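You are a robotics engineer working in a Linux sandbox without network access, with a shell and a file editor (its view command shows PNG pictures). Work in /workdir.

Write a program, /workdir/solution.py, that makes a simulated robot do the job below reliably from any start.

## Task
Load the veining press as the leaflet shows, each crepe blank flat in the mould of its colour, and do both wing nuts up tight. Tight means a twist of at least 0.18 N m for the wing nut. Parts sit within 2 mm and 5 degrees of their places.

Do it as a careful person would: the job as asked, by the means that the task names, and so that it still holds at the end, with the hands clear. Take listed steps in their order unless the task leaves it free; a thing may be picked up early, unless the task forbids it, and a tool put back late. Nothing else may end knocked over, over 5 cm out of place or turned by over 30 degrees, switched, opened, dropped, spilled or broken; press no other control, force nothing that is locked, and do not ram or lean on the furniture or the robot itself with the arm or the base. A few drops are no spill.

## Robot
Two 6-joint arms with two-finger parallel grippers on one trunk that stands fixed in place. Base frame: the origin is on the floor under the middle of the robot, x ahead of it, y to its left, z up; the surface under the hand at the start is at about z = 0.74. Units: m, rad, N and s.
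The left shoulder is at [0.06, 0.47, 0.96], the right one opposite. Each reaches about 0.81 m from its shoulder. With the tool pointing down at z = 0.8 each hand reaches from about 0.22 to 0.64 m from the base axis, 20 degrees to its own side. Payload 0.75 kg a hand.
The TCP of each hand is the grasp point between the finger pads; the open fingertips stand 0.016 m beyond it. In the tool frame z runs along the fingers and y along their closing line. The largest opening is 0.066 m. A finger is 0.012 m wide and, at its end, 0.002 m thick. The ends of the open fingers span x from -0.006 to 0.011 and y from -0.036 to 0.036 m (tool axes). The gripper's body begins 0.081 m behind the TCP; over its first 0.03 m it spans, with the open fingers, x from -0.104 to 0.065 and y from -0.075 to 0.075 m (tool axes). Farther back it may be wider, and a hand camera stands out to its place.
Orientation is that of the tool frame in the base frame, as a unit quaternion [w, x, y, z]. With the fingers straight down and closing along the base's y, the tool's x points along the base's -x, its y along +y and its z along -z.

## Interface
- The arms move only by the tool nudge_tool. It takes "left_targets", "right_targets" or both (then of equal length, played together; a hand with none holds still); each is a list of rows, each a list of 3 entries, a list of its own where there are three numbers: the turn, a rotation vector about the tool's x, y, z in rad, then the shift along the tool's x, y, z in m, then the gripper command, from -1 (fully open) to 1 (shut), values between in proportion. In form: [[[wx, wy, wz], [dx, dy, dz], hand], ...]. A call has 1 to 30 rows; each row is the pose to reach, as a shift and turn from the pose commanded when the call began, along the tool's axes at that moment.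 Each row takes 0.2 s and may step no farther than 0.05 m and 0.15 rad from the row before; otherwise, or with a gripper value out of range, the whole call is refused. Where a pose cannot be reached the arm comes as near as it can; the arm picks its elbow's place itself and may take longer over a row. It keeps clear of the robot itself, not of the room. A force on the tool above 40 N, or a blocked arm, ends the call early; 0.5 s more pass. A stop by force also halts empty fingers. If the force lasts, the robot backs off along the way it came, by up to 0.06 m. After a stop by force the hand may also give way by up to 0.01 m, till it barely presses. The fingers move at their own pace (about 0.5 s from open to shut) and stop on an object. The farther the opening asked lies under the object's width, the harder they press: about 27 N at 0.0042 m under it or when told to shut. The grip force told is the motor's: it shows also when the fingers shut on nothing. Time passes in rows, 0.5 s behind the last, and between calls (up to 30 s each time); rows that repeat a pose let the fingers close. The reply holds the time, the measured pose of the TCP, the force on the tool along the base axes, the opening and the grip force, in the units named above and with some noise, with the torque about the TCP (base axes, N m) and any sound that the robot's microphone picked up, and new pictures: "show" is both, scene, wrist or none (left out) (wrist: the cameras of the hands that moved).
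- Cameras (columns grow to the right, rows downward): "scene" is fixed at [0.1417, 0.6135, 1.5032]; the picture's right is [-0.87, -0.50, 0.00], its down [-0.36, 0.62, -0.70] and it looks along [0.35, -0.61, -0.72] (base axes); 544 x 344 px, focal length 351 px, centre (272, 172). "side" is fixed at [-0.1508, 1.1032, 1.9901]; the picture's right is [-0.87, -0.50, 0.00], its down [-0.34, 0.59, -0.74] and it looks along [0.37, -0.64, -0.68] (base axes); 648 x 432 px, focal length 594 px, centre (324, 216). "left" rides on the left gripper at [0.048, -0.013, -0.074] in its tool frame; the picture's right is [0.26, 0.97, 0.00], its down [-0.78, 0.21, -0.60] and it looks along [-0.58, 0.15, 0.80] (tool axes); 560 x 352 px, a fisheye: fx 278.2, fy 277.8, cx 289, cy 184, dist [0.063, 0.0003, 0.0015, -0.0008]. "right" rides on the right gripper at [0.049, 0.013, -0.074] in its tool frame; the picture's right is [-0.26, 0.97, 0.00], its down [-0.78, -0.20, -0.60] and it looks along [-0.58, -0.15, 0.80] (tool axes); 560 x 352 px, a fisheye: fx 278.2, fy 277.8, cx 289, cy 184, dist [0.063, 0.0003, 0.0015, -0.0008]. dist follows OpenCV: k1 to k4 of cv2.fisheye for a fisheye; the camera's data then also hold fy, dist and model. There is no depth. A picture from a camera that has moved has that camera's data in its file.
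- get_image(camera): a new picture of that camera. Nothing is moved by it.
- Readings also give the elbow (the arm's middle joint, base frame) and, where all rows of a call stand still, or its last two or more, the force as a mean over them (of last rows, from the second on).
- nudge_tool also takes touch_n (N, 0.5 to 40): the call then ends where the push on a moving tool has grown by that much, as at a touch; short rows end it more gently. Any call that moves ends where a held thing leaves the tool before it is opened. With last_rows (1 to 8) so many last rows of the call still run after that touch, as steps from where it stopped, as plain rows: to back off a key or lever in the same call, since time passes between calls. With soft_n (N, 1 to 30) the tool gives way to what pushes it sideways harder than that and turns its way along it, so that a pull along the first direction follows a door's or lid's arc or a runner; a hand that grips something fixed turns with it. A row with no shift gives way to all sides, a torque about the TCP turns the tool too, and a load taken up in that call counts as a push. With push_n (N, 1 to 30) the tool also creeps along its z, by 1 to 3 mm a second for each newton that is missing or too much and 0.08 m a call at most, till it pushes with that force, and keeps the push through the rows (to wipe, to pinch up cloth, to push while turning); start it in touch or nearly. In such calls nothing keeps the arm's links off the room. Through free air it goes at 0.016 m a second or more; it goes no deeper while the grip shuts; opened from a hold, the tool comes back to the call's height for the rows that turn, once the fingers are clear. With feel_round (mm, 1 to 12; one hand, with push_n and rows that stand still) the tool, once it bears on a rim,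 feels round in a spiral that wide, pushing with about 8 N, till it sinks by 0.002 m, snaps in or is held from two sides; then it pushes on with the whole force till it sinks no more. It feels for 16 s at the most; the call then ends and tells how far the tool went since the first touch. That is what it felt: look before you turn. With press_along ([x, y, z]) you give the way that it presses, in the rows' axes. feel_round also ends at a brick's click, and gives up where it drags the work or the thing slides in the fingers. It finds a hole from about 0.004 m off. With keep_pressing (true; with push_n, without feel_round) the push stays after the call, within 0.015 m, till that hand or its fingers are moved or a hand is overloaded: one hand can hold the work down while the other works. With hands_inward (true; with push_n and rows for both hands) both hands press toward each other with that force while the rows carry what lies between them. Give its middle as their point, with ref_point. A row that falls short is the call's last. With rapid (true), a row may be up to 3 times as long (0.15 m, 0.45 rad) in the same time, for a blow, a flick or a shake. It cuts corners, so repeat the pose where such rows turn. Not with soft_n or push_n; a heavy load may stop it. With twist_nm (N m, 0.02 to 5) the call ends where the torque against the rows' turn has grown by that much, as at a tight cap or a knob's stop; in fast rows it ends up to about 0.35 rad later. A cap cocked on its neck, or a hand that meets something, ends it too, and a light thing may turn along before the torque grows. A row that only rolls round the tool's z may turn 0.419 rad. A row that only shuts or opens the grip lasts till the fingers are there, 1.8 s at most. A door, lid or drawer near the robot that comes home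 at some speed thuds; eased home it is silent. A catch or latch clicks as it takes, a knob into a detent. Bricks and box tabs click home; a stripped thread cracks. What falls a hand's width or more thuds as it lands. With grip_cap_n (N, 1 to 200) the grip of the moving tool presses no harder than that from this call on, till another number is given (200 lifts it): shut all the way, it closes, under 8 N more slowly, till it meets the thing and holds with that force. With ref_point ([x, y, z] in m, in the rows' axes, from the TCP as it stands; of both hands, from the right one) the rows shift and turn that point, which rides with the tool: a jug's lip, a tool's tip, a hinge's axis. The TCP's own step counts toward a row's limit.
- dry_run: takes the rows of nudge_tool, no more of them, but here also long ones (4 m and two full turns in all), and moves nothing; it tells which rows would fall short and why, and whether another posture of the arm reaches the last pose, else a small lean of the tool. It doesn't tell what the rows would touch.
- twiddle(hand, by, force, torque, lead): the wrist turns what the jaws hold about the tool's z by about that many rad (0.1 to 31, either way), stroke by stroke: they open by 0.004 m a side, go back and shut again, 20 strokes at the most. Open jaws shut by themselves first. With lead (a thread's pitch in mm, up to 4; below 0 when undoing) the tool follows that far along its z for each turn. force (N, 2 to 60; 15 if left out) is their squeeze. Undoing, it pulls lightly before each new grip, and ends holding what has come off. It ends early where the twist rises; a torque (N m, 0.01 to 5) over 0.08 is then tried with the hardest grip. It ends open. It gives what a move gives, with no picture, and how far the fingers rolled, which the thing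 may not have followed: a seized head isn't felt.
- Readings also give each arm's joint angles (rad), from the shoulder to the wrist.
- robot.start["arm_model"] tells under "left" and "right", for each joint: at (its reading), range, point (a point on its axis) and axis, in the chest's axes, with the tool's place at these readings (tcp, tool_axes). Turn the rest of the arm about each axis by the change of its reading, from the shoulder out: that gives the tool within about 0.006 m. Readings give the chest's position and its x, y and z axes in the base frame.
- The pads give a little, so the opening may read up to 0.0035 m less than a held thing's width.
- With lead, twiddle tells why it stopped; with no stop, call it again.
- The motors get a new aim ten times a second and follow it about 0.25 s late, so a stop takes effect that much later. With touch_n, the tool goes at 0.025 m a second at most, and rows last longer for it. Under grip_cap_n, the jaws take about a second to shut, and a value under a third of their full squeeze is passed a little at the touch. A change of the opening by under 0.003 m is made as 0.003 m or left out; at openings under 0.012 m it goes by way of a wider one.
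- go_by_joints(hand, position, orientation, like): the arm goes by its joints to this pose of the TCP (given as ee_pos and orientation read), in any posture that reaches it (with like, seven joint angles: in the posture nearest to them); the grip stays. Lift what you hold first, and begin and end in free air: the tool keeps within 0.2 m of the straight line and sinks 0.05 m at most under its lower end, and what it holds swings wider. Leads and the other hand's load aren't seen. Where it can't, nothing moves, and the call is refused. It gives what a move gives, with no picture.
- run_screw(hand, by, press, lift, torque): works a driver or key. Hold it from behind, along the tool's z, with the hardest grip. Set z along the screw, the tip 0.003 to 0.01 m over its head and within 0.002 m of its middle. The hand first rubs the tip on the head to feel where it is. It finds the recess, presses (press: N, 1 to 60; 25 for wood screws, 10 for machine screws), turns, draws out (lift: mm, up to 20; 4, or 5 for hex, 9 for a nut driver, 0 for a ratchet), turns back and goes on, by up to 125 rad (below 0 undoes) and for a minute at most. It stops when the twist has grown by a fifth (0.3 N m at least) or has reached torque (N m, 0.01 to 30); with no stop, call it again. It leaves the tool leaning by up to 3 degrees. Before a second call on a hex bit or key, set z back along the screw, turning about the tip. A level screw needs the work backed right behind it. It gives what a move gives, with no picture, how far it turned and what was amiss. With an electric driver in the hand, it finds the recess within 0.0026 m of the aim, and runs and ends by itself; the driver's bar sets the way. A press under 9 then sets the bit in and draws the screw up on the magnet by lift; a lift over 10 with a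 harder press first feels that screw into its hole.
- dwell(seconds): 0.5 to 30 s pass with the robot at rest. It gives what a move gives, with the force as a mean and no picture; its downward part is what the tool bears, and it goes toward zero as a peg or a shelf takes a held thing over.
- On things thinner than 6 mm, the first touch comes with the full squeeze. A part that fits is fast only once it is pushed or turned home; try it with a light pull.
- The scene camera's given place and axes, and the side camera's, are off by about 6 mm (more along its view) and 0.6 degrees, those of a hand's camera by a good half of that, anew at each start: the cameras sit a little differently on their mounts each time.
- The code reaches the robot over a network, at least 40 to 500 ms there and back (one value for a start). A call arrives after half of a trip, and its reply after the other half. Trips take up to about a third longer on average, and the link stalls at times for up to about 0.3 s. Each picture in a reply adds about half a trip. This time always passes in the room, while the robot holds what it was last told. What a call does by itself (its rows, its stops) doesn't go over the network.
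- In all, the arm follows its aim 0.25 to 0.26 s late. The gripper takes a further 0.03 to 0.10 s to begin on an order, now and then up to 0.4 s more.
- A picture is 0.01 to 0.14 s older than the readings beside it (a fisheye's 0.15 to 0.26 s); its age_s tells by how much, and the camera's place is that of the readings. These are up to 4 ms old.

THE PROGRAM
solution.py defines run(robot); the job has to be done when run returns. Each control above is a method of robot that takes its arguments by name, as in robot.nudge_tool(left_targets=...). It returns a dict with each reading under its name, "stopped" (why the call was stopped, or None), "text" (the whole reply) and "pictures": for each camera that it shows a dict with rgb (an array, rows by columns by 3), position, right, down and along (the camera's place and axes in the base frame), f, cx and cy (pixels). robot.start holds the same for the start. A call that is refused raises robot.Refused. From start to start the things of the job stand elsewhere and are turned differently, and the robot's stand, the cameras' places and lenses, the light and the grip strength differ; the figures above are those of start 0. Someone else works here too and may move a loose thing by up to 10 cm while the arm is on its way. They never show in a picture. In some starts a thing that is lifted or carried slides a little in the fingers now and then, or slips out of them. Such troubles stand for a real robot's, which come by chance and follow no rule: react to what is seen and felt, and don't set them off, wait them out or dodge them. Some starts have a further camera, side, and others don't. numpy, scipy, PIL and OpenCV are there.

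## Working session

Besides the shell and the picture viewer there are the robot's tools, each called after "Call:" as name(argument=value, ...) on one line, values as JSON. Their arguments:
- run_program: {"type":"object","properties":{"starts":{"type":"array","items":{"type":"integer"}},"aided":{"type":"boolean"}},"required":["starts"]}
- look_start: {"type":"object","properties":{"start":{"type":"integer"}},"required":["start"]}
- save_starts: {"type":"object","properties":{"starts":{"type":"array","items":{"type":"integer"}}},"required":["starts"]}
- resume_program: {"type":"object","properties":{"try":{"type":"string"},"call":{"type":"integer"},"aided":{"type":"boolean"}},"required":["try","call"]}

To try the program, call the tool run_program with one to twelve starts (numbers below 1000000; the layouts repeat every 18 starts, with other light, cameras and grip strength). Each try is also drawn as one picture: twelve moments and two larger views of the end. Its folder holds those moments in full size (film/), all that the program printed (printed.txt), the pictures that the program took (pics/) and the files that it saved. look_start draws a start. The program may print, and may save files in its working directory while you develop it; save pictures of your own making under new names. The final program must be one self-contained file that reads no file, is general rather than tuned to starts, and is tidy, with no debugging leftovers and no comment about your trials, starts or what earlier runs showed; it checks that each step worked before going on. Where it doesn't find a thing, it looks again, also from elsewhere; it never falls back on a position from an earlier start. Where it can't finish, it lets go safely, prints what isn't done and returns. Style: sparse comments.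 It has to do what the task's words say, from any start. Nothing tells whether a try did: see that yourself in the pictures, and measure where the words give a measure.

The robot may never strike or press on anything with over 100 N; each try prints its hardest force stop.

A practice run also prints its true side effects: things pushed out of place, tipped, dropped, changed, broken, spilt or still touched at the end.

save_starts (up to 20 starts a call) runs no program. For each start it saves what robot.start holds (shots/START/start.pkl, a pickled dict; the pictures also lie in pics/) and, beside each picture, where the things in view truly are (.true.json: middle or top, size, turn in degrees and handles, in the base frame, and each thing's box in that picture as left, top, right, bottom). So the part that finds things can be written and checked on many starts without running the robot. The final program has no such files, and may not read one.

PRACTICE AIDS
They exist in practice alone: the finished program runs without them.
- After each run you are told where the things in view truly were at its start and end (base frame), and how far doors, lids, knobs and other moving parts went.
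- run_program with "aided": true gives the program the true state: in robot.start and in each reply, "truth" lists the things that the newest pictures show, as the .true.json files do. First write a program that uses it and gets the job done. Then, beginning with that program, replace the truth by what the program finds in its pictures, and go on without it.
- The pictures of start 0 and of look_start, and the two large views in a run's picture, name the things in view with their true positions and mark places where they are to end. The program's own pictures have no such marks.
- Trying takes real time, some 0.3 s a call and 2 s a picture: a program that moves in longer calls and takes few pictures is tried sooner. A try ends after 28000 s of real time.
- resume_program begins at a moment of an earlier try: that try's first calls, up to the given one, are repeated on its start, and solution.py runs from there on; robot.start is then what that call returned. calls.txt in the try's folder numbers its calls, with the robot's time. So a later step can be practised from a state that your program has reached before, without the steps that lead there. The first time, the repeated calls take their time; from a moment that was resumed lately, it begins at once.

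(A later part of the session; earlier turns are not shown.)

View /workdir/tmp/m1.png

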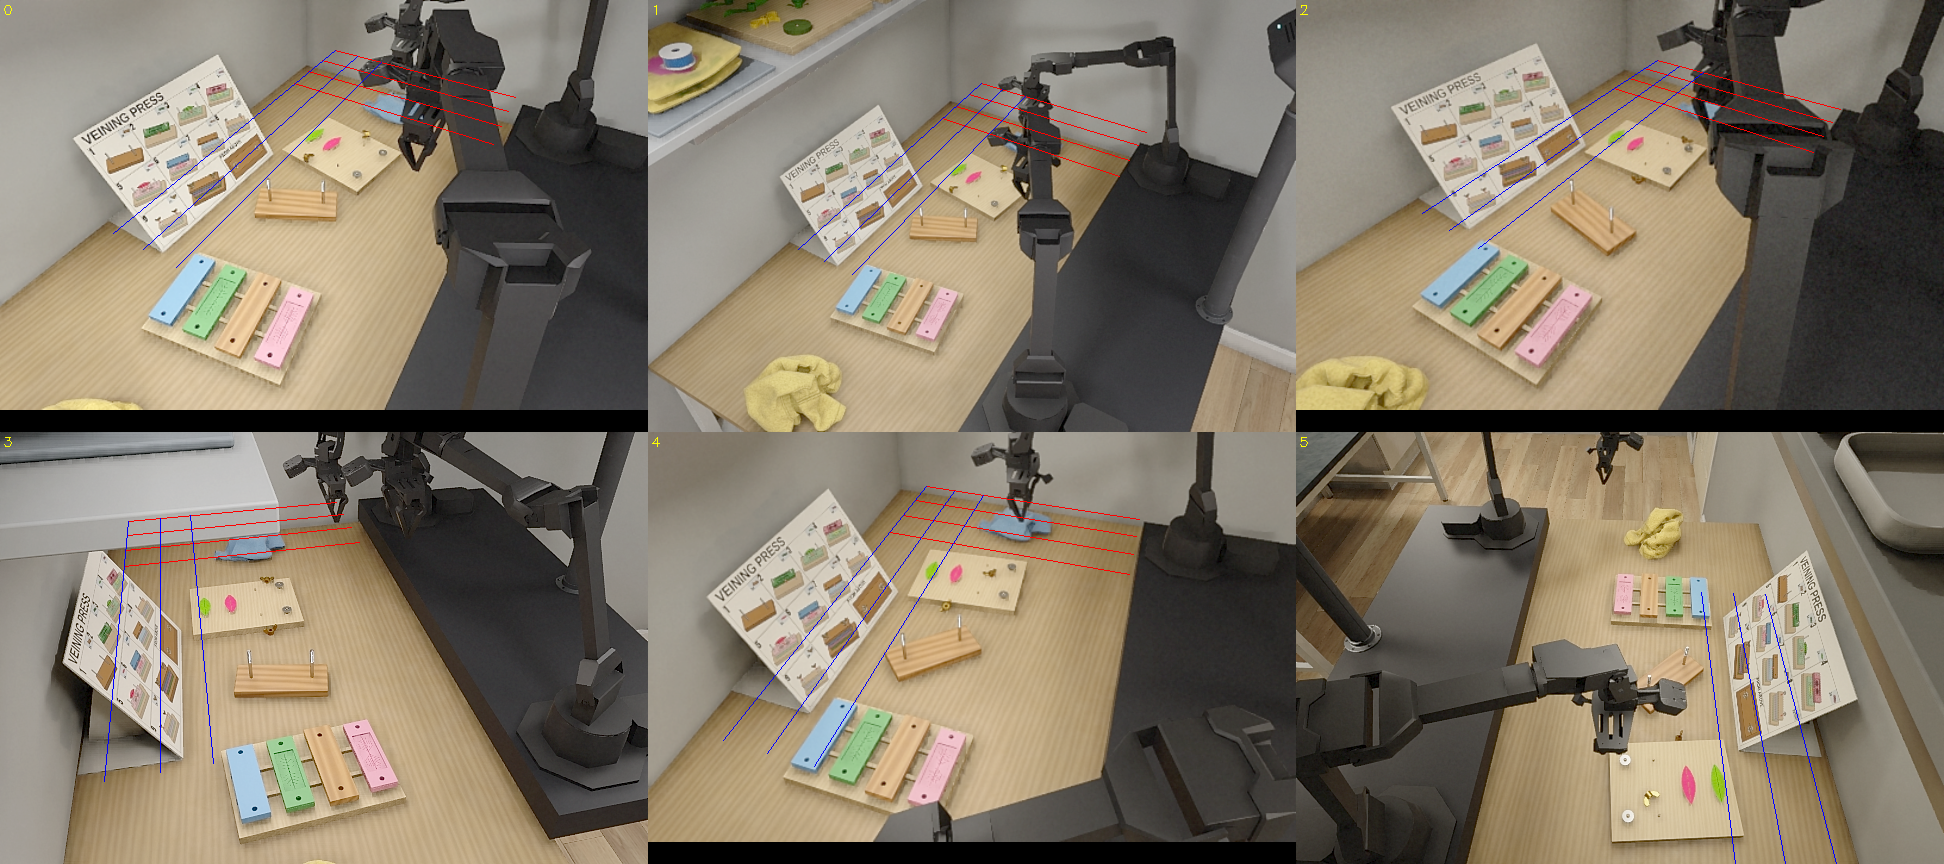

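```bash
cd /workdir && wc -l src/*.py dev/dbg.py dev/setup.py && cat src/p1_base.py src/p2_arm.py
```

```text
  166 src/p1_base.py
  169 src/p2_arm.py
  402 src/p3_vision.py
  130 src/p4_nut.py
  219 src/p5_bench.py
  198 src/p6_handling.py
  107 src/p7_nuts.py
  110 src/p8_job.py
   32 dev/dbg.py
   48 dev/setup.py
 1581 total
"""Loads the veining press in the leaflet's order and does both wing nuts up tight."""
import itertools

import cv2
import numpy as np
from scipy.spatial.transform import Rotation

TABLE = 0.74
BOARD_TOP = TABLE + 0.018
X, Y, Z = np.eye(3)


class Trouble(Exception):
    """A step did not work."""


# ---------------------------------------------------------------- geometry

def turn(vector):
    vector = np.asarray(vector, float)
    angle = np.sqrt(vector @ vector)
    if angle < 1e-12:
        return np.eye(3)
    x, y, z = vector / angle
    k = np.array([[0, -z, y], [z, 0, -x], [-y, x, 0]])
    return np.eye(3) + np.sin(angle) * k + (1 - np.cos(angle)) * k @ k


def rotvec(matrix):
    return Rotation.from_matrix(matrix[:3, :3]).as_rotvec()


def frame(position=(0, 0, 0), axes=np.eye(3)):
    pose = np.eye(4)
    pose[:3, :3], pose[:3, 3] = axes, position
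    return pose


def flat(x, y, z, yaw):
    return frame((x, y, z), turn(yaw * Z))


def twist(vector):
    return frame(vector[:3], turn(vector[3:6]))


def inverse(pose):
    return frame(-pose[:3, 3] @ pose[:3, :3], pose[:3, :3].T)


def apply(pose, points):
    return np.asarray(points, float) @ pose[:3, :3].T + pose[:3, 3]


def shifted(pose, shift):
    return frame(pose[:3, 3] + shift, pose[:3, :3])


def turned(pose, vector, about):
    """The pose after a turn about a point, both given in the base frame."""
    r = turn(vector)
    return frame(about + r @ (pose[:3, 3] - about), r @ pose[:3, :3])


def blend(start, end, part):
    axes = start[:3, :3] @ turn(part * rotvec(inverse(start) @ end))
    return frame(start[:3, 3] + part * (end[:3, 3] - start[:3, 3]), axes)


def apart(a, b):
    """Distance and angle between two poses."""
    return np.linalg.norm(a[:3, 3] - b[:3, 3]), np.linalg.norm(rotvec(inverse(a) @ b))


def yaw_of(pose):
    return np.arctan2(pose[1, 0], pose[0, 0])


def tilt_of(pose):
    return np.arccos(np.clip(pose[2, 2], -1, 1))


def heading(angle):
    return np.array([np.cos(angle), np.sin(angle), 0])


def unit(vector):
    return vector / np.linalg.norm(vector, axis=-1, keepdims=True)


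def cheapest_first(options):
    return [option for _, option in sorted(options, key=lambda option: option[0])]


def wrap(angle, period=2 * np.pi):
    return (angle + period / 2) % period - period / 2


def pointing(yaw, pitch=0.0, slope=0.0):
    """Axes of a tool that points down with its camera looking along yaw.

    Pitch swings the fingertips forward about the closing line, slope swings them to the left.
    """
    return turn(yaw * Z) @ turn(slope * X) @ turn(-pitch * Y) @ np.diag([-1.0, 1, -1])


# ---------------------------------------------------------------- arm model

UPPER_ARM, FOREARM, HAND, KINK = 0.30585, 0.3, 0.19974, 0.19595
FINGERTIP, WIDEST, STRETCH = 0.016, 0.066, 0.597
LOWEST = np.array([-2.9, -1.7, 0.46, -2.9, 0.12, -2.98])
HIGHEST = np.array([2.9, 1.205, 2.9, 2.9, 2.13, 2.98])
SAG = np.array([0, 2.9, 2.2, 3.0, 3.0, 0]) * 1e-3
FRICTION = np.array([5.5, 1.5, 3.0, 4.5, 5.0, 6.0]) * 1e-3
FRICTION_PER_LOAD = np.array([0, 1.5, 1.2, 1.5, 1.5, 0]) * 1e-3
JOG_SCATTER = np.array([1.2, 1.5, 1.8, 1.2, 1.2, 1.2]) * 1e-3

# What is calibrated: joint zeros, the camera's seat, its lens, and the arm's mount.
JOINTS, CAMERA, LENS, MOUNT = slice(0, 6), slice(6, 12), slice(12, 15), slice(15, 21)
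ERROR_SPREAD = np.r_[0.002, 0.02, 0.02, 0.04, 0.04, 0.06, [0.004] * 3, [0.007] * 3,
                     2.5, 2.5, 0.005, 1e-6, 1e-6, 0.003, 0.01, 0.01, 1e-6]


def chain(shoulder, q):
    """Points on the joints' axes, the axes, and the pose of the TCP."""
    waist = turn(q[0] * Z)
    elbow = shoulder + UPPER_ARM * (waist @ turn((q[1] + KINK) * Y))[:, 2]
    forearm = waist @ turn((q[1] + q[2]) * Y)
    wrist = elbow + FOREARM * forearm[:, 2]
    rolled = forearm @ turn(q[3] * Z)
    tool = rolled @ turn(q[4] * Y) @ turn(q[5] * Z)
    points = np.array([shoulder, shoulder, elbow, wrist, wrist, wrist])
    axes = np.array([Z, waist[:, 1], waist[:, 1], forearm[:, 2], rolled[:, 1], tool[:, 2]])
    return points, axes, frame(wrist + HAND * tool[:, 2], tool)


def forward(shoulder, q):
    return chain(shoulder, q)[2]


def jacobian(shoulder, q, point):
    points, axes, _ = chain(shoulder, q)
    return np.vstack([np.cross(axes, point - points).T, axes.T])


def solve_joints(shoulder, pose):
    wrist = pose[:3, 3] - HAND * pose[:3, 2] - shoulder
    cosine = (wrist @ wrist - UPPER_ARM ** 2 - FOREARM ** 2) / (2 * UPPER_ARM * FOREARM)
    bend = np.arccos(np.clip(cosine, -1, 1))
    waist = np.arctan2(wrist[1], wrist[0])
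    lift = (np.arctan2(np.hypot(wrist[0], wrist[1]), wrist[2]) - KINK
            - np.arctan2(FOREARM * np.sin(bend), UPPER_ARM + FOREARM * np.cos(bend)))
    m = (turn(waist * Z) @ turn((lift + bend + KINK) * Y)).T @ pose[:3, :3]
    return np.array([waist, lift, bend + KINK, np.arctan2(m[1, 2], m[0, 2]),
                     np.arccos(np.clip(m[2, 2], -1, 1)), np.arctan2(m[2, 1], -m[2, 0])])


def gravity_load(shoulder, q):
    points, axes, tool = chain(shoulder, q)
    hand = points[3] + 0.09 * tool[:3, 2] - 0.015 * tool[:3, 0]
    load = np.zeros(6)
    for centre, mass, joints in ((points[1:3].mean(0), 0.8, 2), (points[2:4].mean(0), 0.7, 3), (hand, 0.9, 6)):
        load[:joints] += (axes * np.cross(centre - points, -9.81 * mass * Z)).sum(1)[:joints]
    return load


class Arm:
    """One arm, steered joint by joint so that sag, friction and joint offsets can be made up for."""

    def __init__(self, robot, side):
        self.robot, self.side = robot, side
        self.sign = 1 if side == "left" else -1
        self.shoulder = np.array([0.06, 0.47 * self.sign, 0.96])
        self.joint_signs = np.array([-1, 1, 1, -1, 1, -1]) if side == "left" else np.ones(6)
        self.errors = np.zeros(len(ERROR_SPREAD))
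        self.groups = []
        self.table_tones = None
        self.trim = np.zeros(6)
        self.width = WIDEST
        self.read(robot.start)
        self.goal, self.aim = self.q.copy(), self.q.copy()
        self.seat = inverse(self.pose) @ camera_of(robot.start["pictures"][side])
        self.view = None
        self.held, self.pinched = None, 0.0

    def read(self, reply):
        self.reply = reply
        w, x, y, z = reply[self.side + "_orientation"]
        told = frame(reply[self.side + "_ee_pos"], Rotation.from_quat([x, y, z, w]).as_matrix())
        q = np.delete(reply[self.side + "_joint angles"], 2) * self.joint_signs
        pose = forward(self.shoulder, q)
        weights = np.repeat([1 / 0.00006, 1 / 0.0006], 3)
        miss = np.r_[told[:3, 3] - pose[:3, 3], rotvec(told @ inverse(pose))] * weights
        j = jacobian(self.shoulder, q, pose[:3, 3]) * weights[:, None]
        self.q = q + np.linalg.solve(j.T @ j + np.eye(6) / 0.0004 ** 2, j.T @ miss)
        self.opening = reply[self.side + "_opening"]

    def mount(self, errors):
        foot = np.r_[self.shoulder[:2], TABLE]
        return frame(foot) @ twist(errors[MOUNT]) @ frame(-foot)

    def placed(self, q, errors=None):
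        """Where the tool truly is at these readings."""
        errors = self.errors if errors is None else errors
        return self.mount(errors) @ forward(self.shoulder, q + errors[JOINTS])

    @property
    def pose(self):
        return self.placed(self.q)

    @property
    def target(self):
        return self.placed(self.goal)

    def joints(self, pose):
        return solve_joints(self.shoulder, inverse(self.mount(self.errors)) @ pose) - self.errors[JOINTS]

    def reaches(self, pose, margin=0.0):
        q = self.joints(pose)
        return all(np.all((LOWEST + margin < v) & (v < HIGHEST - margin)) for v in (q, q + self.errors[JOINTS]))

    def resting(self, q):
        """The aim that holds the joints here with no load on their friction."""
        return q - SAG * gravity_load(self.shoulder, q) - self.trim

    def drag(self, q):
        return FRICTION + FRICTION_PER_LOAD * abs(gravity_load(self.shoulder, q))

    def send(self, aims, **options):
        """Plays joint aims as rows. Returns False if the robot ended a call early."""
        steps = []
        for aim in aims:
            last = steps[-1] if steps else self.aim
            distance, angle = apart(forward(self.shoulder, last), forward(self.shoulder, aim))
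            count = int(max(distance / 0.044, angle / 0.135)) + 1
            steps += [last + (aim - last) * (k + 1) / count for k in range(count)]
        for first in range(0, len(steps), 30):
            part = steps[first:first + 30]
            origin = inverse(forward(self.shoulder, self.aim))
            moves = [origin @ forward(self.shoulder, aim) for aim in part]
            if not self.call([(rotvec(m), m[:3, 3]) for m in moves], part[-1], **options):
                return False
        return True

    def call(self, moves, aim, **options):
        grip = float(np.clip(1 - 2 * self.width / WIDEST, -1, 1))
        rows = [[[float(v) for v in spin], [float(v) for v in shift], grip] for spin, shift in moves]
        self.read(self.robot.nudge_tool(**{self.side + "_targets": rows}, **options))
        self.aim = aim
        if self.reply["stopped"] or "out of reach" in self.reply["text"]:
            self.goal, self.aim = self.q.copy(), self.resting(self.q)
            return False
        return True

    def follow(self, path, ease=True, **options):
        """Runs through joint readings, each aim set ahead against the friction, and eases off at the end."""
        aims = []
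        for q in path:
            aims.append(self.resting(q) + self.drag(q) * np.clip((q - self.goal) / 3e-4, -1, 1))
            self.goal = q
        return self.send(aims + [self.resting(self.goal)] * ease, **options)

    def between(self, start, end):
        """Joint readings along a straight line."""
        distance, angle = apart(start, end)
        count = int(max(distance / 0.01, angle / 0.05)) + 1
        return [self.joints(blend(start, end, (k + 1) / count)) for k in range(count)]

    def run_through(self, path, step=0.04, **options):
        """Follows a path at so much a row, starting and ending gently."""
        path = np.array([self.goal] + list(path))
        poses = [forward(self.shoulder, q) for q in path]
        lengths = np.cumsum([0] + [max(d, a * 0.32) + 1e-7 for d, a in map(apart, poses, poses[1:])])
        for count in range(1, 400):
            speeds = np.minimum(step, np.minimum(0.012 * np.arange(1, count + 1), 0.003 * np.arange(count, 0, -1) ** 1.6))
            if speeds.sum() >= lengths[-1]:
                break
        marks = np.cumsum(speeds) * lengths[-1] / speeds.sum()
        return self.follow(np.array([np.interp(marks, lengths, joint) for joint in path.T]).T, **options)

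    def line(self, pose, step=0.04, **options):
        if not self.reaches(pose, -0.02):
            raise Trouble(f"the {self.side} arm does not reach")
        return self.run_through(self.between(self.target, pose), step, **options)

    def settle(self, pose, within=0.001, points=((0, 0, FINGERTIP),), tries=8, height=0.5):
        """Jogs the joints, the wrist's rather than the others, till some points of the tool are at their places."""
        gain, last, weights = np.array([1, 1.25, 1, 1, 1, 1]), np.zeros(6), np.array([1, 1, height])
        for left in range(tries, -1, -1):
            now = apply(self.pose, points)
            off, askew = (apply(pose, points) - now) * weights, rotvec(pose @ inverse(self.pose))
            if np.linalg.norm(off, axis=1).max() < within and np.linalg.norm(askew) < 0.02 or not left:
                break
            slopes = [jacobian(self.shoulder, self.q, point) for point in now]
            rows = np.vstack([j[:3] * weights[:, None] for j in slopes] + [0.03 * slopes[0][3:]])
            wanted, options = np.r_[off.ravel(), 0.03 * askew], []
            for chosen in itertools.product((0, 1), repeat=6):
                step = np.linalg.solve((rows * chosen).T @ (rows * chosen) + 1e-5 * np.eye(6), (rows * chosen).T @ wanted)
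                options.append((np.sum((rows @ step - wanted) ** 2) + np.sum((rows * chosen * JOG_SCATTER) ** 2), step))
            step = cheapest_first(options)[0]
            way = np.sign(step)
            gain, last = gain + 0.15 * (way * last > 0) - 0.1 * (way * last < 0), way
            goal = self.q + step
            if not self.send([self.resting(goal) + gain * way * self.drag(goal), self.resting(goal)]):
                break
            self.trim += 0.1 * abs(way) * np.clip(self.q - goal, -0.005, 0.005)
        self.goal = self.q.copy()
        return np.linalg.norm(off, axis=1).max()

    def grip(self, width, force=200):
        self.width, self.view = width, None
        return self.send([self.aim] * 2, grip_cap_n=force)

    def look(self):
        """A picture taken while the arm stood still."""
        for _ in range(4):
            before = self.pose
            self.send([self.aim], show="wrist")
            distance, angle = apart(before, self.pose)
            if distance < 0.0004 and angle < 0.0015:
                break
        self.view = View(self.reply["pictures"][self.side], self)
        return self.view

    def resync(self):
        """Makes the robot's commanded pose known again. Only for free air."""
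        aim = self.resting(self.q)
        pose = forward(self.shoulder, aim)
        x, y, z, w = Rotation.from_matrix(pose[:3, :3]).as_quat()
        like = np.insert(aim * self.joint_signs, 2, 0)
        self.read(self.robot.go_by_joints(hand=self.side, position=pose[:3, 3].tolist(),
                                          orientation=[float(v) for v in (w, x, y, z)], like=like.tolist()))
        self.goal, self.aim = self.q.copy(), aim
```

```bash
cd /workdir && cat src/p3_vision.py
```

```text
# ---------------------------------------------------------------- pictures

# Redness and yellowness beyond the table's, from log ratios of the channels: lowest and highest of each.
COLOURS = {
    "green": ((-1.0, -0.38), (-0.15, 0.7)),
    "pink": ((0.12, 0.6), (-0.75, -0.22)),
    "blue": ((-0.6, -0.2), (-0.8, -0.3)),
    "lime": ((-3.0, -0.7), (0.9, 6.0)),
    "magenta": ((0.8, 5.0), (-2.5, -0.45)),
    "orange": ((0.02, 0.17), (-0.12, 0.45)),
    "pale": ((-0.1, -0.022), (-0.17, 0.07)),
    "steel": ((-0.2, 0.05), (-0.55, -0.17)),
    "brass": ((-0.8, 0.2), (0.36, 6.0)),
    "gleam": ((-0.4, -0.11), (-0.12, 0.6)),
}
SHINY = ("steel", "brass")


def sample(image, pixels):
    shape, row = pixels.shape[:-1], pixels.reshape(-1, 2).astype(np.float32)
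    grid = np.pad(row, ((0, -len(row) % 512), (0, 0))).reshape(-1, 512, 2)
    values = cv2.remap(image, grid[..., 0], grid[..., 1], cv2.INTER_LINEAR, borderMode=cv2.BORDER_CONSTANT)
    return values.reshape((-1,) + image.shape[2:])[:len(row)].reshape(shape + image.shape[2:])


def camera_of(picture):
    u, _, v = np.linalg.svd(np.array([picture["right"], picture["down"], picture["along"]], float).T)
    return frame(picture["position"], u @ v)


class View:
    """A picture from a hand camera. Its place follows the arm's calibration."""

    def __init__(self, picture, arm):
        self.arm = arm
        self.q = solve_joints(arm.shoulder, camera_of(picture) @ inverse(arm.seat))
        self.focal = np.array([picture["f"], picture.get("fy", picture["f"])])
        self.centre = np.array([picture["cx"], picture["cy"]], float)
        self.bend = np.array(picture["dist"], float)
        rgb = np.asarray(picture["rgb"], np.float32)
        logs = np.log(cv2.GaussianBlur(rgb, (0, 0), 1.0) + 4)
        tones = np.dstack([logs[..., 0] - logs[..., 1], logs[..., 1] - logs[..., 2], logs.max(2)])
        if arm.table_tones is None:
            wood = (tones[..., 2] > 4.2) & (tones[..., 0] > 0.04) & (tones[..., 1] > 0.15)
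            arm.table_tones = np.median(tones[wood], 0)
        self.tones = tones - arm.table_tones
        self.tones[..., 0] -= 0.3 * self.tones[..., 1]
        self.clear, self.glaring = self.not_fingers(), rgb[..., :2].min(2) > 235
        red_green, green_blue, brightness = arm.table_tones
        white = np.exp(brightness - np.cumsum([0, red_green - 0.17, green_blue - 0.32]))
        self.image = cv2.GaussianBlur(rgb, (0, 0), 0.7) / white.astype(np.float32)
        self.tints = 2 * (self.image - self.image.mean(2, keepdims=True))

    def not_fingers(self):
        dark = (self.tones[..., 2] < -0.85).astype(np.uint8)
        _, labels = cv2.connectedComponents(dark)
        thick = cv2.erode((self.tones[..., 2] < -1.2).astype(np.uint8), np.ones((19, 19), np.uint8)) > 0
        fingers = np.isin(labels, np.unique(labels[thick])) & (dark > 0)
        clear = cv2.erode(1 - fingers.astype(np.float32), np.ones((7, 7), np.uint8))
        clear[:3], clear[-3:], clear[:, :3], clear[:, -3:] = 0, 0, 0, 0
        return clear

    def hand(self, errors=None):
        return self.arm.placed(self.q, errors)

    def place(self, errors=None):
        errors = self.arm.errors if errors is None else errors
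        return self.hand(errors) @ self.arm.seat @ twist(errors[CAMERA])

    def pixels(self, local, errors=None):
        """Where points, given in the camera's frame, lie in the picture."""
        lens = (self.arm.errors if errors is None else errors)[LENS]
        radius = np.maximum(np.hypot(local[..., 0], local[..., 1]), 1e-9)
        angle = np.minimum(np.arctan2(radius, local[..., 2]), 1.5)
        bent = angle * np.polyval(np.r_[self.bend[::-1], 1], angle ** 2)
        return self.centre + lens[:2] + self.focal * (1 + lens[2]) * local[..., :2] * (bent / radius)[..., None]

    def project(self, points):
        return self.pixels(apply(inverse(self.place()), points))

    def sight(self, pixel):
        """The direction in which a pixel looks."""
        lens = self.arm.errors[LENS]
        flat_offset = (pixel - self.centre - lens[:2]) / (self.focal * (1 + lens[2])) + 1e-9
        angle = bent = np.linalg.norm(flat_offset)
        for _ in range(6):
            angle = bent / np.polyval(np.r_[self.bend[::-1], 1], angle ** 2)
        return self.place()[:3, :3] @ np.r_[np.sin(angle) * flat_offset / bent, np.cos(angle)]

    def sees(self, points):
        return sample(self.clear, self.project(points)) > 0.99

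    def paint(self, points, clear):
        """Marks the part of the picture that some points span as in sight or as hidden."""
        hull = cv2.convexHull(np.round(self.project(points)).astype(np.int32))
        cv2.fillConvexPoly(self.clear, hull, clear)
        cv2.polylines(self.clear, [hull], True, clear, 9)

    def likeness(self, colour):
        """From 0 to 1 for each pixel."""
        result = np.clip((self.tones[..., 2] + 1.3) / 0.3, 0, 1)
        for channel, (low, high) in enumerate(COLOURS[colour]):
            value, blur = self.tones[..., channel], 0.1 * min(high - low, 1.5)
            result = result * np.clip(np.minimum(value - low, high - value) / (2 * blur) + 0.5, 0, 1)
        return result.astype(np.float32)

    def edges_near(self, edges, pose, reach, image):
        """Finds the picture's edge across each edge point: pixels, normals, and which were seen and found."""
        relative = inverse(self.place()) @ pose
        at = self.pixels(apply(relative, edges[:, :3]))
        along = unit(self.pixels(apply(relative, edges[:, :3] + 1e-4 * edges[:, 3:])) - at + 1e-9)
        across = along[:, ::-1] * [1, -1]
        steps = np.arange(-reach - 1, reach + 1.01, 0.5)
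        profile = sum(sample(image, (at + k * along)[:, None] + steps[:, None] * across[:, None]) for k in (-1, 0, 1))
        slope = np.linalg.norm(profile[:, 2:] - profile[:, :-2], axis=2) / 3
        steps, rows = steps[1:-1], np.arange(len(at))
        peak = np.pad((slope[:, 1:-1] >= slope[:, :-2]) & (slope[:, 1:-1] >= slope[:, 2:]), ((0, 0), (1, 1)))
        best = np.argmax((peak * slope * np.exp(-0.5 * (steps / reach) ** 2))[:, 1:-1], 1) + 1
        before, top, after = (slope[rows, best + k] for k in (-1, 0, 1))
        offset = steps[best] + 0.25 * np.clip((before - after) / np.minimum(before - 2 * top + after, -1e-6), -2, 2)
        found = at + offset[:, None] * across
        seen = (sample(self.clear, at) > 0.99) & (sample(self.clear, found) > 0.99)
        return found, across, seen, seen & peak[rows, best] & (top > 0.02)


# ---------------------------------------------------------------- shapes

STUD_SPACING, STUD_RADIUS, STUD_TIP, STUD_HEIGHT = 0.132, 0.0039, 0.0031, 0.096
BASE, PLATE, POCKET = 0.022, 0.014, 0.004
STUDS = np.array([[STUD_SPACING / 2, 0, 0], [-STUD_SPACING / 2, 0, 0]])


def rim(corners, z, step=0.003):
    """Points and tangents along a closed outline."""
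    parts = []
    for start, end in zip(corners, np.roll(corners, -1, 0)):
        count = max(int(np.linalg.norm(end - start) / step), 1)
        points = start + (end - start) * ((np.arange(count) + 0.5) / count)[:, None]
        parts.append(np.c_[points, np.full(count, z), np.tile(unit(end - start), (count, 1)), np.zeros(count)])
    return np.vstack(parts)


def rectangle(length, width):
    return np.array([[1, 1], [-1, 1], [-1, -1], [1, -1]]) * [length / 2, width / 2]


def circle(radius, x=0.0, count=24):
    angles = np.arange(count) * 2 * np.pi / count
    return np.c_[x + radius * np.cos(angles), radius * np.sin(angles)]


def lens(length, width):
    x = np.linspace(-1, 1, 15)[:-1]
    half = np.c_[x * length / 2, (1 - x ** 2) * width / 2]
    return np.vstack([half, -half])


class Shape:
    """A flat-topped thing. Its frame lies in the middle of its underside, with x along it."""

    def __init__(self, name, colour, outline, height, marks=(), period=np.pi):
        self.name, self.colour, self.outline, self.height, self.period = name, colour, outline, height, period
        self.length, self.width = np.ptp(outline, axis=0)
        self.rims = np.vstack([rim(corners, height) for corners in (outline, *marks)])
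        grid = np.mgrid[-1:1:25j, -1:1:9j].reshape(2, -1).T * [self.length / 2, self.width / 2] * 0.85
        inside = [cv2.pointPolygonTest((1e3 * outline).astype(np.float32), tuple(1.1e3 * p), False) > 0 for p in grid]
        self.face = np.c_[grid[inside], np.full(sum(inside), height)]
        self.hull = np.vstack([rim(outline, z, 0.01)[:, :3] for z in (0, height)])
        self.lumps, self.holes = [self.hull], np.array([np.r_[mark.mean(0), 0] for mark in marks])

    def edges(self, eye):
        return self.rims


class Studs:
    """The steel parts of the press's studs over a stack, and the washers on them if there are any."""
    name, colour, period = "studs", "steel", np.pi

    def __init__(self, stack, feet=STUDS, washers=False):
        self.feet, self.stack, self.washers = feet, stack, washers
        self.heights = np.arange(max(stack + 0.005, 0.066), STUD_HEIGHT - 0.003, 0.0007)[:, None]

    def edges(self, eye):
        parts = []
        for stud in self.feet:
            sight = (eye - stud) * [1, 1, 0]
            angle = np.arccos(min(STUD_RADIUS / np.linalg.norm(sight), 1))
            for side in (1, -1):
                foot = stud + STUD_RADIUS * turn(side * angle * Z) @ unit(sight)
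                parts.append(np.c_[foot + self.heights * Z, np.tile(Z, (len(self.heights), 1))])
            top = rim(circle(STUD_TIP, stud[0], 32), STUD_HEIGHT)
            parts.append(top[unit(top[:, :2] - stud[:2]) @ unit(sight[:2]) < (0.6 if self.washers else -0.4)])
            if self.washers:
                parts.append(rim(circle(0.012, stud[0], 32), self.stack + 0.003))
        return np.vstack(parts)


HOLES = [circle(0.0045, x) for x in STUDS[:, 0]]
LEAF_MOULD = Shape("leaf mould", "green", rectangle(0.16, 0.05), PLATE, HOLES)
PETAL_MOULD = Shape("petal mould", "pink", rectangle(0.16, 0.05), PLATE, HOLES)
COVER_MOULD = Shape("cover mould", "blue", rectangle(0.16, 0.05), PLATE, HOLES)
PRESSURE_PLATE = Shape("pressure plate", "orange", rectangle(0.176, 0.052), PLATE, HOLES)
LEAF_BLANK = Shape("leaf blank", "lime", lens(0.084, 0.03), 0.0018)
PETAL_BLANK = Shape("petal blank", "magenta", lens(0.084, 0.03), 0.0018)
WASHERS = [Shape("washer", "steel", circle(0.012, count=40), 0.003, [circle(0.0044)], period=0) for _ in STUDS]
BOARD = Shape("blank board", "pale", rectangle(0.21, 0.27), 0.018)
PRESS = Shape("press base", "orange", rectangle(0.198, 0.088), BASE - 0.0013)

# Stands and pegs on the blank board: x, y, length, width, top.
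BOARD_FITTINGS = ([(x, y, size, size, 0.031) for x in (0.06, -0.06) for y, size in ((-0.1, 0.018), (-0.035, 0.007))]
                  + [(0, y, 0.062, 0.013, 0.026) for y in (0.035, 0.1)])
PEGS = np.array([[0.06, -0.035, 0.021], [-0.06, -0.035, 0.021]])
RACK_PARTS = [(0, 0, 0.2, 0.31, 0.018), (0.03, 0, 0.008, 0.3, 0.026), (-0.03, 0, 0.008, 0.3, 0.026)]


# ---------------------------------------------------------------- finding and measuring

def least_squares(misses, start, spread, scale, rounds=3, prior=None):
    """Robust Gauss-Newton; spread tells how far each unknown may be from its prior."""
    x = np.array(start, float)
    prior = x.copy() if prior is None else prior
    for _ in range(rounds):
        miss = misses(x)
        slopes = np.stack([(misses(x + 1e-3 * step) - miss) / 1e-3 for step in np.diag(spread)], 1)
        weights = 1 / (scale ** 2 + miss ** 2) / 4
        normal = slopes.T @ (slopes * weights[:, None]) + np.eye(len(x))
        x -= spread * np.linalg.solve(normal, slopes.T @ (weights * miss) + (x - prior) / spread)
    return x


class Sighting:
    """The edges of one shape as found in one view."""

    def __init__(self, shape, pose, view, reach):
        self.shape, self.view = shape, view
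        edges = shape.edges(apply(inverse(pose), view.place()[:3, 3]))
        image = view.tints if isinstance(shape, Studs) and not shape.washers else view.image
        found, across, seen, good = view.edges_near(edges, pose, reach, image)
        self.points, self.found, self.across = edges[good, :3], found[good], across[good]
        self.seen, self.total = seen.sum(), len(edges)

    def misses(self, relative, errors=None):
        return ((self.view.pixels(apply(relative, self.points), errors) - self.found) * self.across).sum(1)


LEVEL = np.array([0.02, 0.02, 1e-5, 1e-5, 1e-5, 0.2])
NEARLY_LEVEL = np.array([0.02, 0.02, 0.002, 0.015, 0.015, 0.2])
FREE = np.array([0.02, 0.02, 0.02, 0.1, 0.1, 0.2])
TUMBLED = np.repeat([0.005, 0.2], 3)
IN_HAND = np.array([0.01, 0.005, 0.005, 0.05, 0.1, 0.05])


def fit(shape, pose, views, spread=LEVEL, reaches=(10, 6, 3, 2, 1.5), axes=np.eye(3)):
    """Moves the pose till the shape's edges lie on those in the views. The spread is along the axes.

    Returns it with the share of the edges in sight that match, and the share in sight.
    """
    x = np.zeros(6)
    eyes = [inverse(view.place()) for view in views]

    def moved(change):
        return shifted(turned(pose, axes @ change[3:], pose[:3, 3]), axes @ change[:3])

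    for reach in reaches:
        sightings = [Sighting(shape, moved(x), view, reach) for view in views]

        def misses(change):
            now = moved(change)
            return np.concatenate([s.misses(eye @ now) for s, eye in zip(sightings, eyes)])

        x = least_squares(misses, x, spread, 0.15 * reach, 2, np.zeros(6))
    seen = sum(s.seen for s in sightings)
    return moved(x), (abs(misses(x)) < 0.8).sum() / max(seen, 10), seen / sum(s.total for s in sightings)


def like(pose, other, shape):
    """The same pose of a symmetric thing, turned to be nearest to another."""
    angle = yaw_of(inverse(pose) @ other)
    return pose @ flat(0, 0, 0, angle - wrap(angle, shape.period) if shape.period else angle)


def coloured(shape, pose, view):
    """How much of the shape's top has its colour, as far as it is in sight."""
    points = apply(pose, shape.face)
    seen = view.sees(points)
    return sample(view.likeness(shape.colour), view.project(points))[seen].sum() / max(seen.sum(), 10)


def held_pose(shape, view, seat):
    """Where a held thing is, also if it has slid or tipped between the pads; None if it isn't seen there."""
    best, middle, axes = (0, None), np.array([0, 0, FINGERTIP - 0.005]), view.hand()[:3, :3]
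    if shape.colour in SHINY:
        gap = view.arm.opening / 2 - 0.003
        view.paint(apply(view.hand(), list(itertools.product((-0.025, 0.025), (-gap, gap), (0.005, 0.03)))), 1)
        pose, matched, _ = fit(shape, view.hand() @ seat, [view], IN_HAND * [1, 1, 0.01, 1, 1, 1], (10, 6, 3, 2, 1.5), axes)
        best = matched + 0.15, pose
    slides = itertools.product((0, 0.003, 0.007), (0, 0.004, -0.004), (0, 1, -1, 2, -2, 4, -4))
    for down, along, tip in sorted(slides, key=lambda s: s[0] + abs(s[1]) + 0.002 * abs(s[2])):
        if best[0] > 0.87:
            break
        guess = shifted(turned(seat, tip * 0.004 / shape.length * Y, middle), (along, 0, down))
        pose, matched, seen = fit(shape, view.hand() @ guess, [view], IN_HAND, (6, 3, 2, 1.5), axes)
        if matched > best[0] and seen > 0.25 and (shape.colour in SHINY or coloured(shape, pose, view) > 0.5):
            best = matched, pose
    return best[1] if best[0] > 0.6 else None


def candidates(shape, view, near, radius, count=3):
    """Level poses within a radius of a point where the view shows a patch of the shape's size and colour."""
    cell = shape.length / 60 + 0.0004
    rim_width = max(0.008, 3 * cell)
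    half = int((np.hypot(shape.length, shape.width) / 2 + rim_width) / cell) + 1
    steps = np.arange(-int(radius / cell) - half, int(radius / cell) + half + 1) * cell
    grid = np.dstack([*np.meshgrid(near[0] + steps, near[1] + steps), np.full((len(steps),) * 2, near[2])])
    pixels = view.project(grid + shape.height / 2 * Z)
    votes = (2 * sample(view.likeness(shape.colour), pixels) - 1) * (sample(view.clear, pixels) > 0.99)
    scores, yaws = [], np.arange(0, shape.period + 1e-6, np.pi / 40)
    for yaw in yaws:
        inside = np.zeros((2 * half + 1,) * 2, np.uint8)
        corners = shape.outline @ turn(yaw * Z)[:2, :2].T / cell + half
        cv2.fillPoly(inside, [np.round(16 * corners).astype(np.int32)], 1, shift=4)
        around = (cv2.distanceTransform(1 - inside, cv2.DIST_L2, 3) <= rim_width / cell) - inside
        kernel = inside / inside.sum() - 0.6 * around / around.sum()
        scores.append(cv2.filter2D(votes.astype(np.float32), -1, kernel.astype(np.float32), borderType=cv2.BORDER_CONSTANT))
    best, which = np.max(scores, 0), np.argmax(scores, 0)
    best[(np.linalg.norm(grid - near, axis=2) > radius) | (best < cv2.dilate(best, np.ones((9, 9), np.uint8)))] = -1
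    poses = []
    for _ in range(count):
        spot = np.unravel_index(np.argmax(best), best.shape)
        if best[spot] < 0.5:
            break
        poses.append(flat(*grid[spot], yaws[which[spot]]))
        best[np.linalg.norm(grid - grid[spot], axis=2) < 0.6 * shape.width] = -1
    return poses


def detect(shape, view, near, radius, spread=NEARLY_LEVEL):
    """Poses of the shape in one view, the most certain first."""
    results = []
    for guess in candidates(shape, view, near, radius):
        away = unit((guess[:3, 3] - view.place()[:3, 3]) * [1, 1, 0])
        best = (0.5, None)
        for shift in (0 * away, away, -away, guess[:3, 0], -guess[:3, 0], guess[:3, 1], -guess[:3, 1]):
            pose, matched, seen = fit(shape, shifted(guess, 0.5 * max(shape.height, 0.004) * shift), [view], spread, (8, 5, 3, 2, 1.5))
            if matched > best[0] and seen > 0.4 and coloured(shape, pose, view) > 0.5:
                best = matched, pose
            if best[0] > 0.85:
                break
        if best[1] is not None:
            results.append((-best[0] - coloured(shape, best[1], view), best[1]))
    return cheapest_first(results)


def bundle(arm, groups, scale):
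    """Fits the arm's errors to groups [pose, sightings] of level things at rest."""
    size = len(ERROR_SPREAD)

    def level(k, x):
        dx, dy, dyaw = x[size + 3 * k:size + 3 * k + 3]
        return groups[k][0] @ flat(dx, dy, 0, dyaw)

    def misses(x):
        eyes = {view: inverse(view.place(x[:size])) for view in {s.view for _, group in groups for s in group}}
        return np.concatenate([s.misses(eyes[s.view] @ level(k, x), x[:size])
                               for k, (_, group) in enumerate(groups) for s in group])

    spread = np.r_[ERROR_SPREAD, [0.05, 0.05, 0.3] * len(groups)]
    start = np.r_[arm.errors, np.zeros(3 * len(groups))]
    x = least_squares(misses, start, spread, scale, 3, start * (spread < 1e-5))
    for k, pose in enumerate([level(k, x) for k in range(len(groups))]):
        groups[k][0] = pose
    arm.errors = x[:size]


def calibrate(arm, views, things):
    """Calibrates from views of things, given as (shape, rough pose). Returns their poses, or None if they don't agree."""
    groups = []
    for shape, pose in things:
        found = [(view, detect(shape, view, pose[:3, 3], 0.07, NEARLY_LEVEL if arm.groups else FREE)) for view in views]
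        group = [Sighting(shape, like(poses[0], pose, shape), view, 1.5) for view, poses in found if poses]
        groups.append([pose, group])
    if len({s.view for _, group in groups for s in group}) < 0.5 * len(views):
        return None
    before = arm.errors, [pose for pose, _ in arm.groups]
    for scale in (20, 4, 1):
        bundle(arm, arm.groups + groups, scale)
    for reach in (4, 2):
        for (shape, _), group in zip(things, groups):
            parts = [shape, Studs(BASE)] if shape is PRESS else [shape]
            group[1] = [Sighting(part, group[0], view, reach) for part in parts for view in views]
        bundle(arm, arm.groups + groups, 0.15 * reach)
    misses = np.concatenate([s.misses(inverse(s.view.place()) @ pose) for pose, group in groups for s in group])
    arm.typical = np.mean(abs(misses) < 0.8) * len(misses) / sum(s.seen for _, group in groups for s in group)
    if (abs(misses) < 0.8).sum() < 0.6 * sum(s.seen for _, group in groups for s in group):
        arm.errors = before[0]
        for group, pose in zip(arm.groups, before[1]):
            group[0] = pose
        return None
    arm.groups += groups
    return [pose for pose, _ in groups]
```

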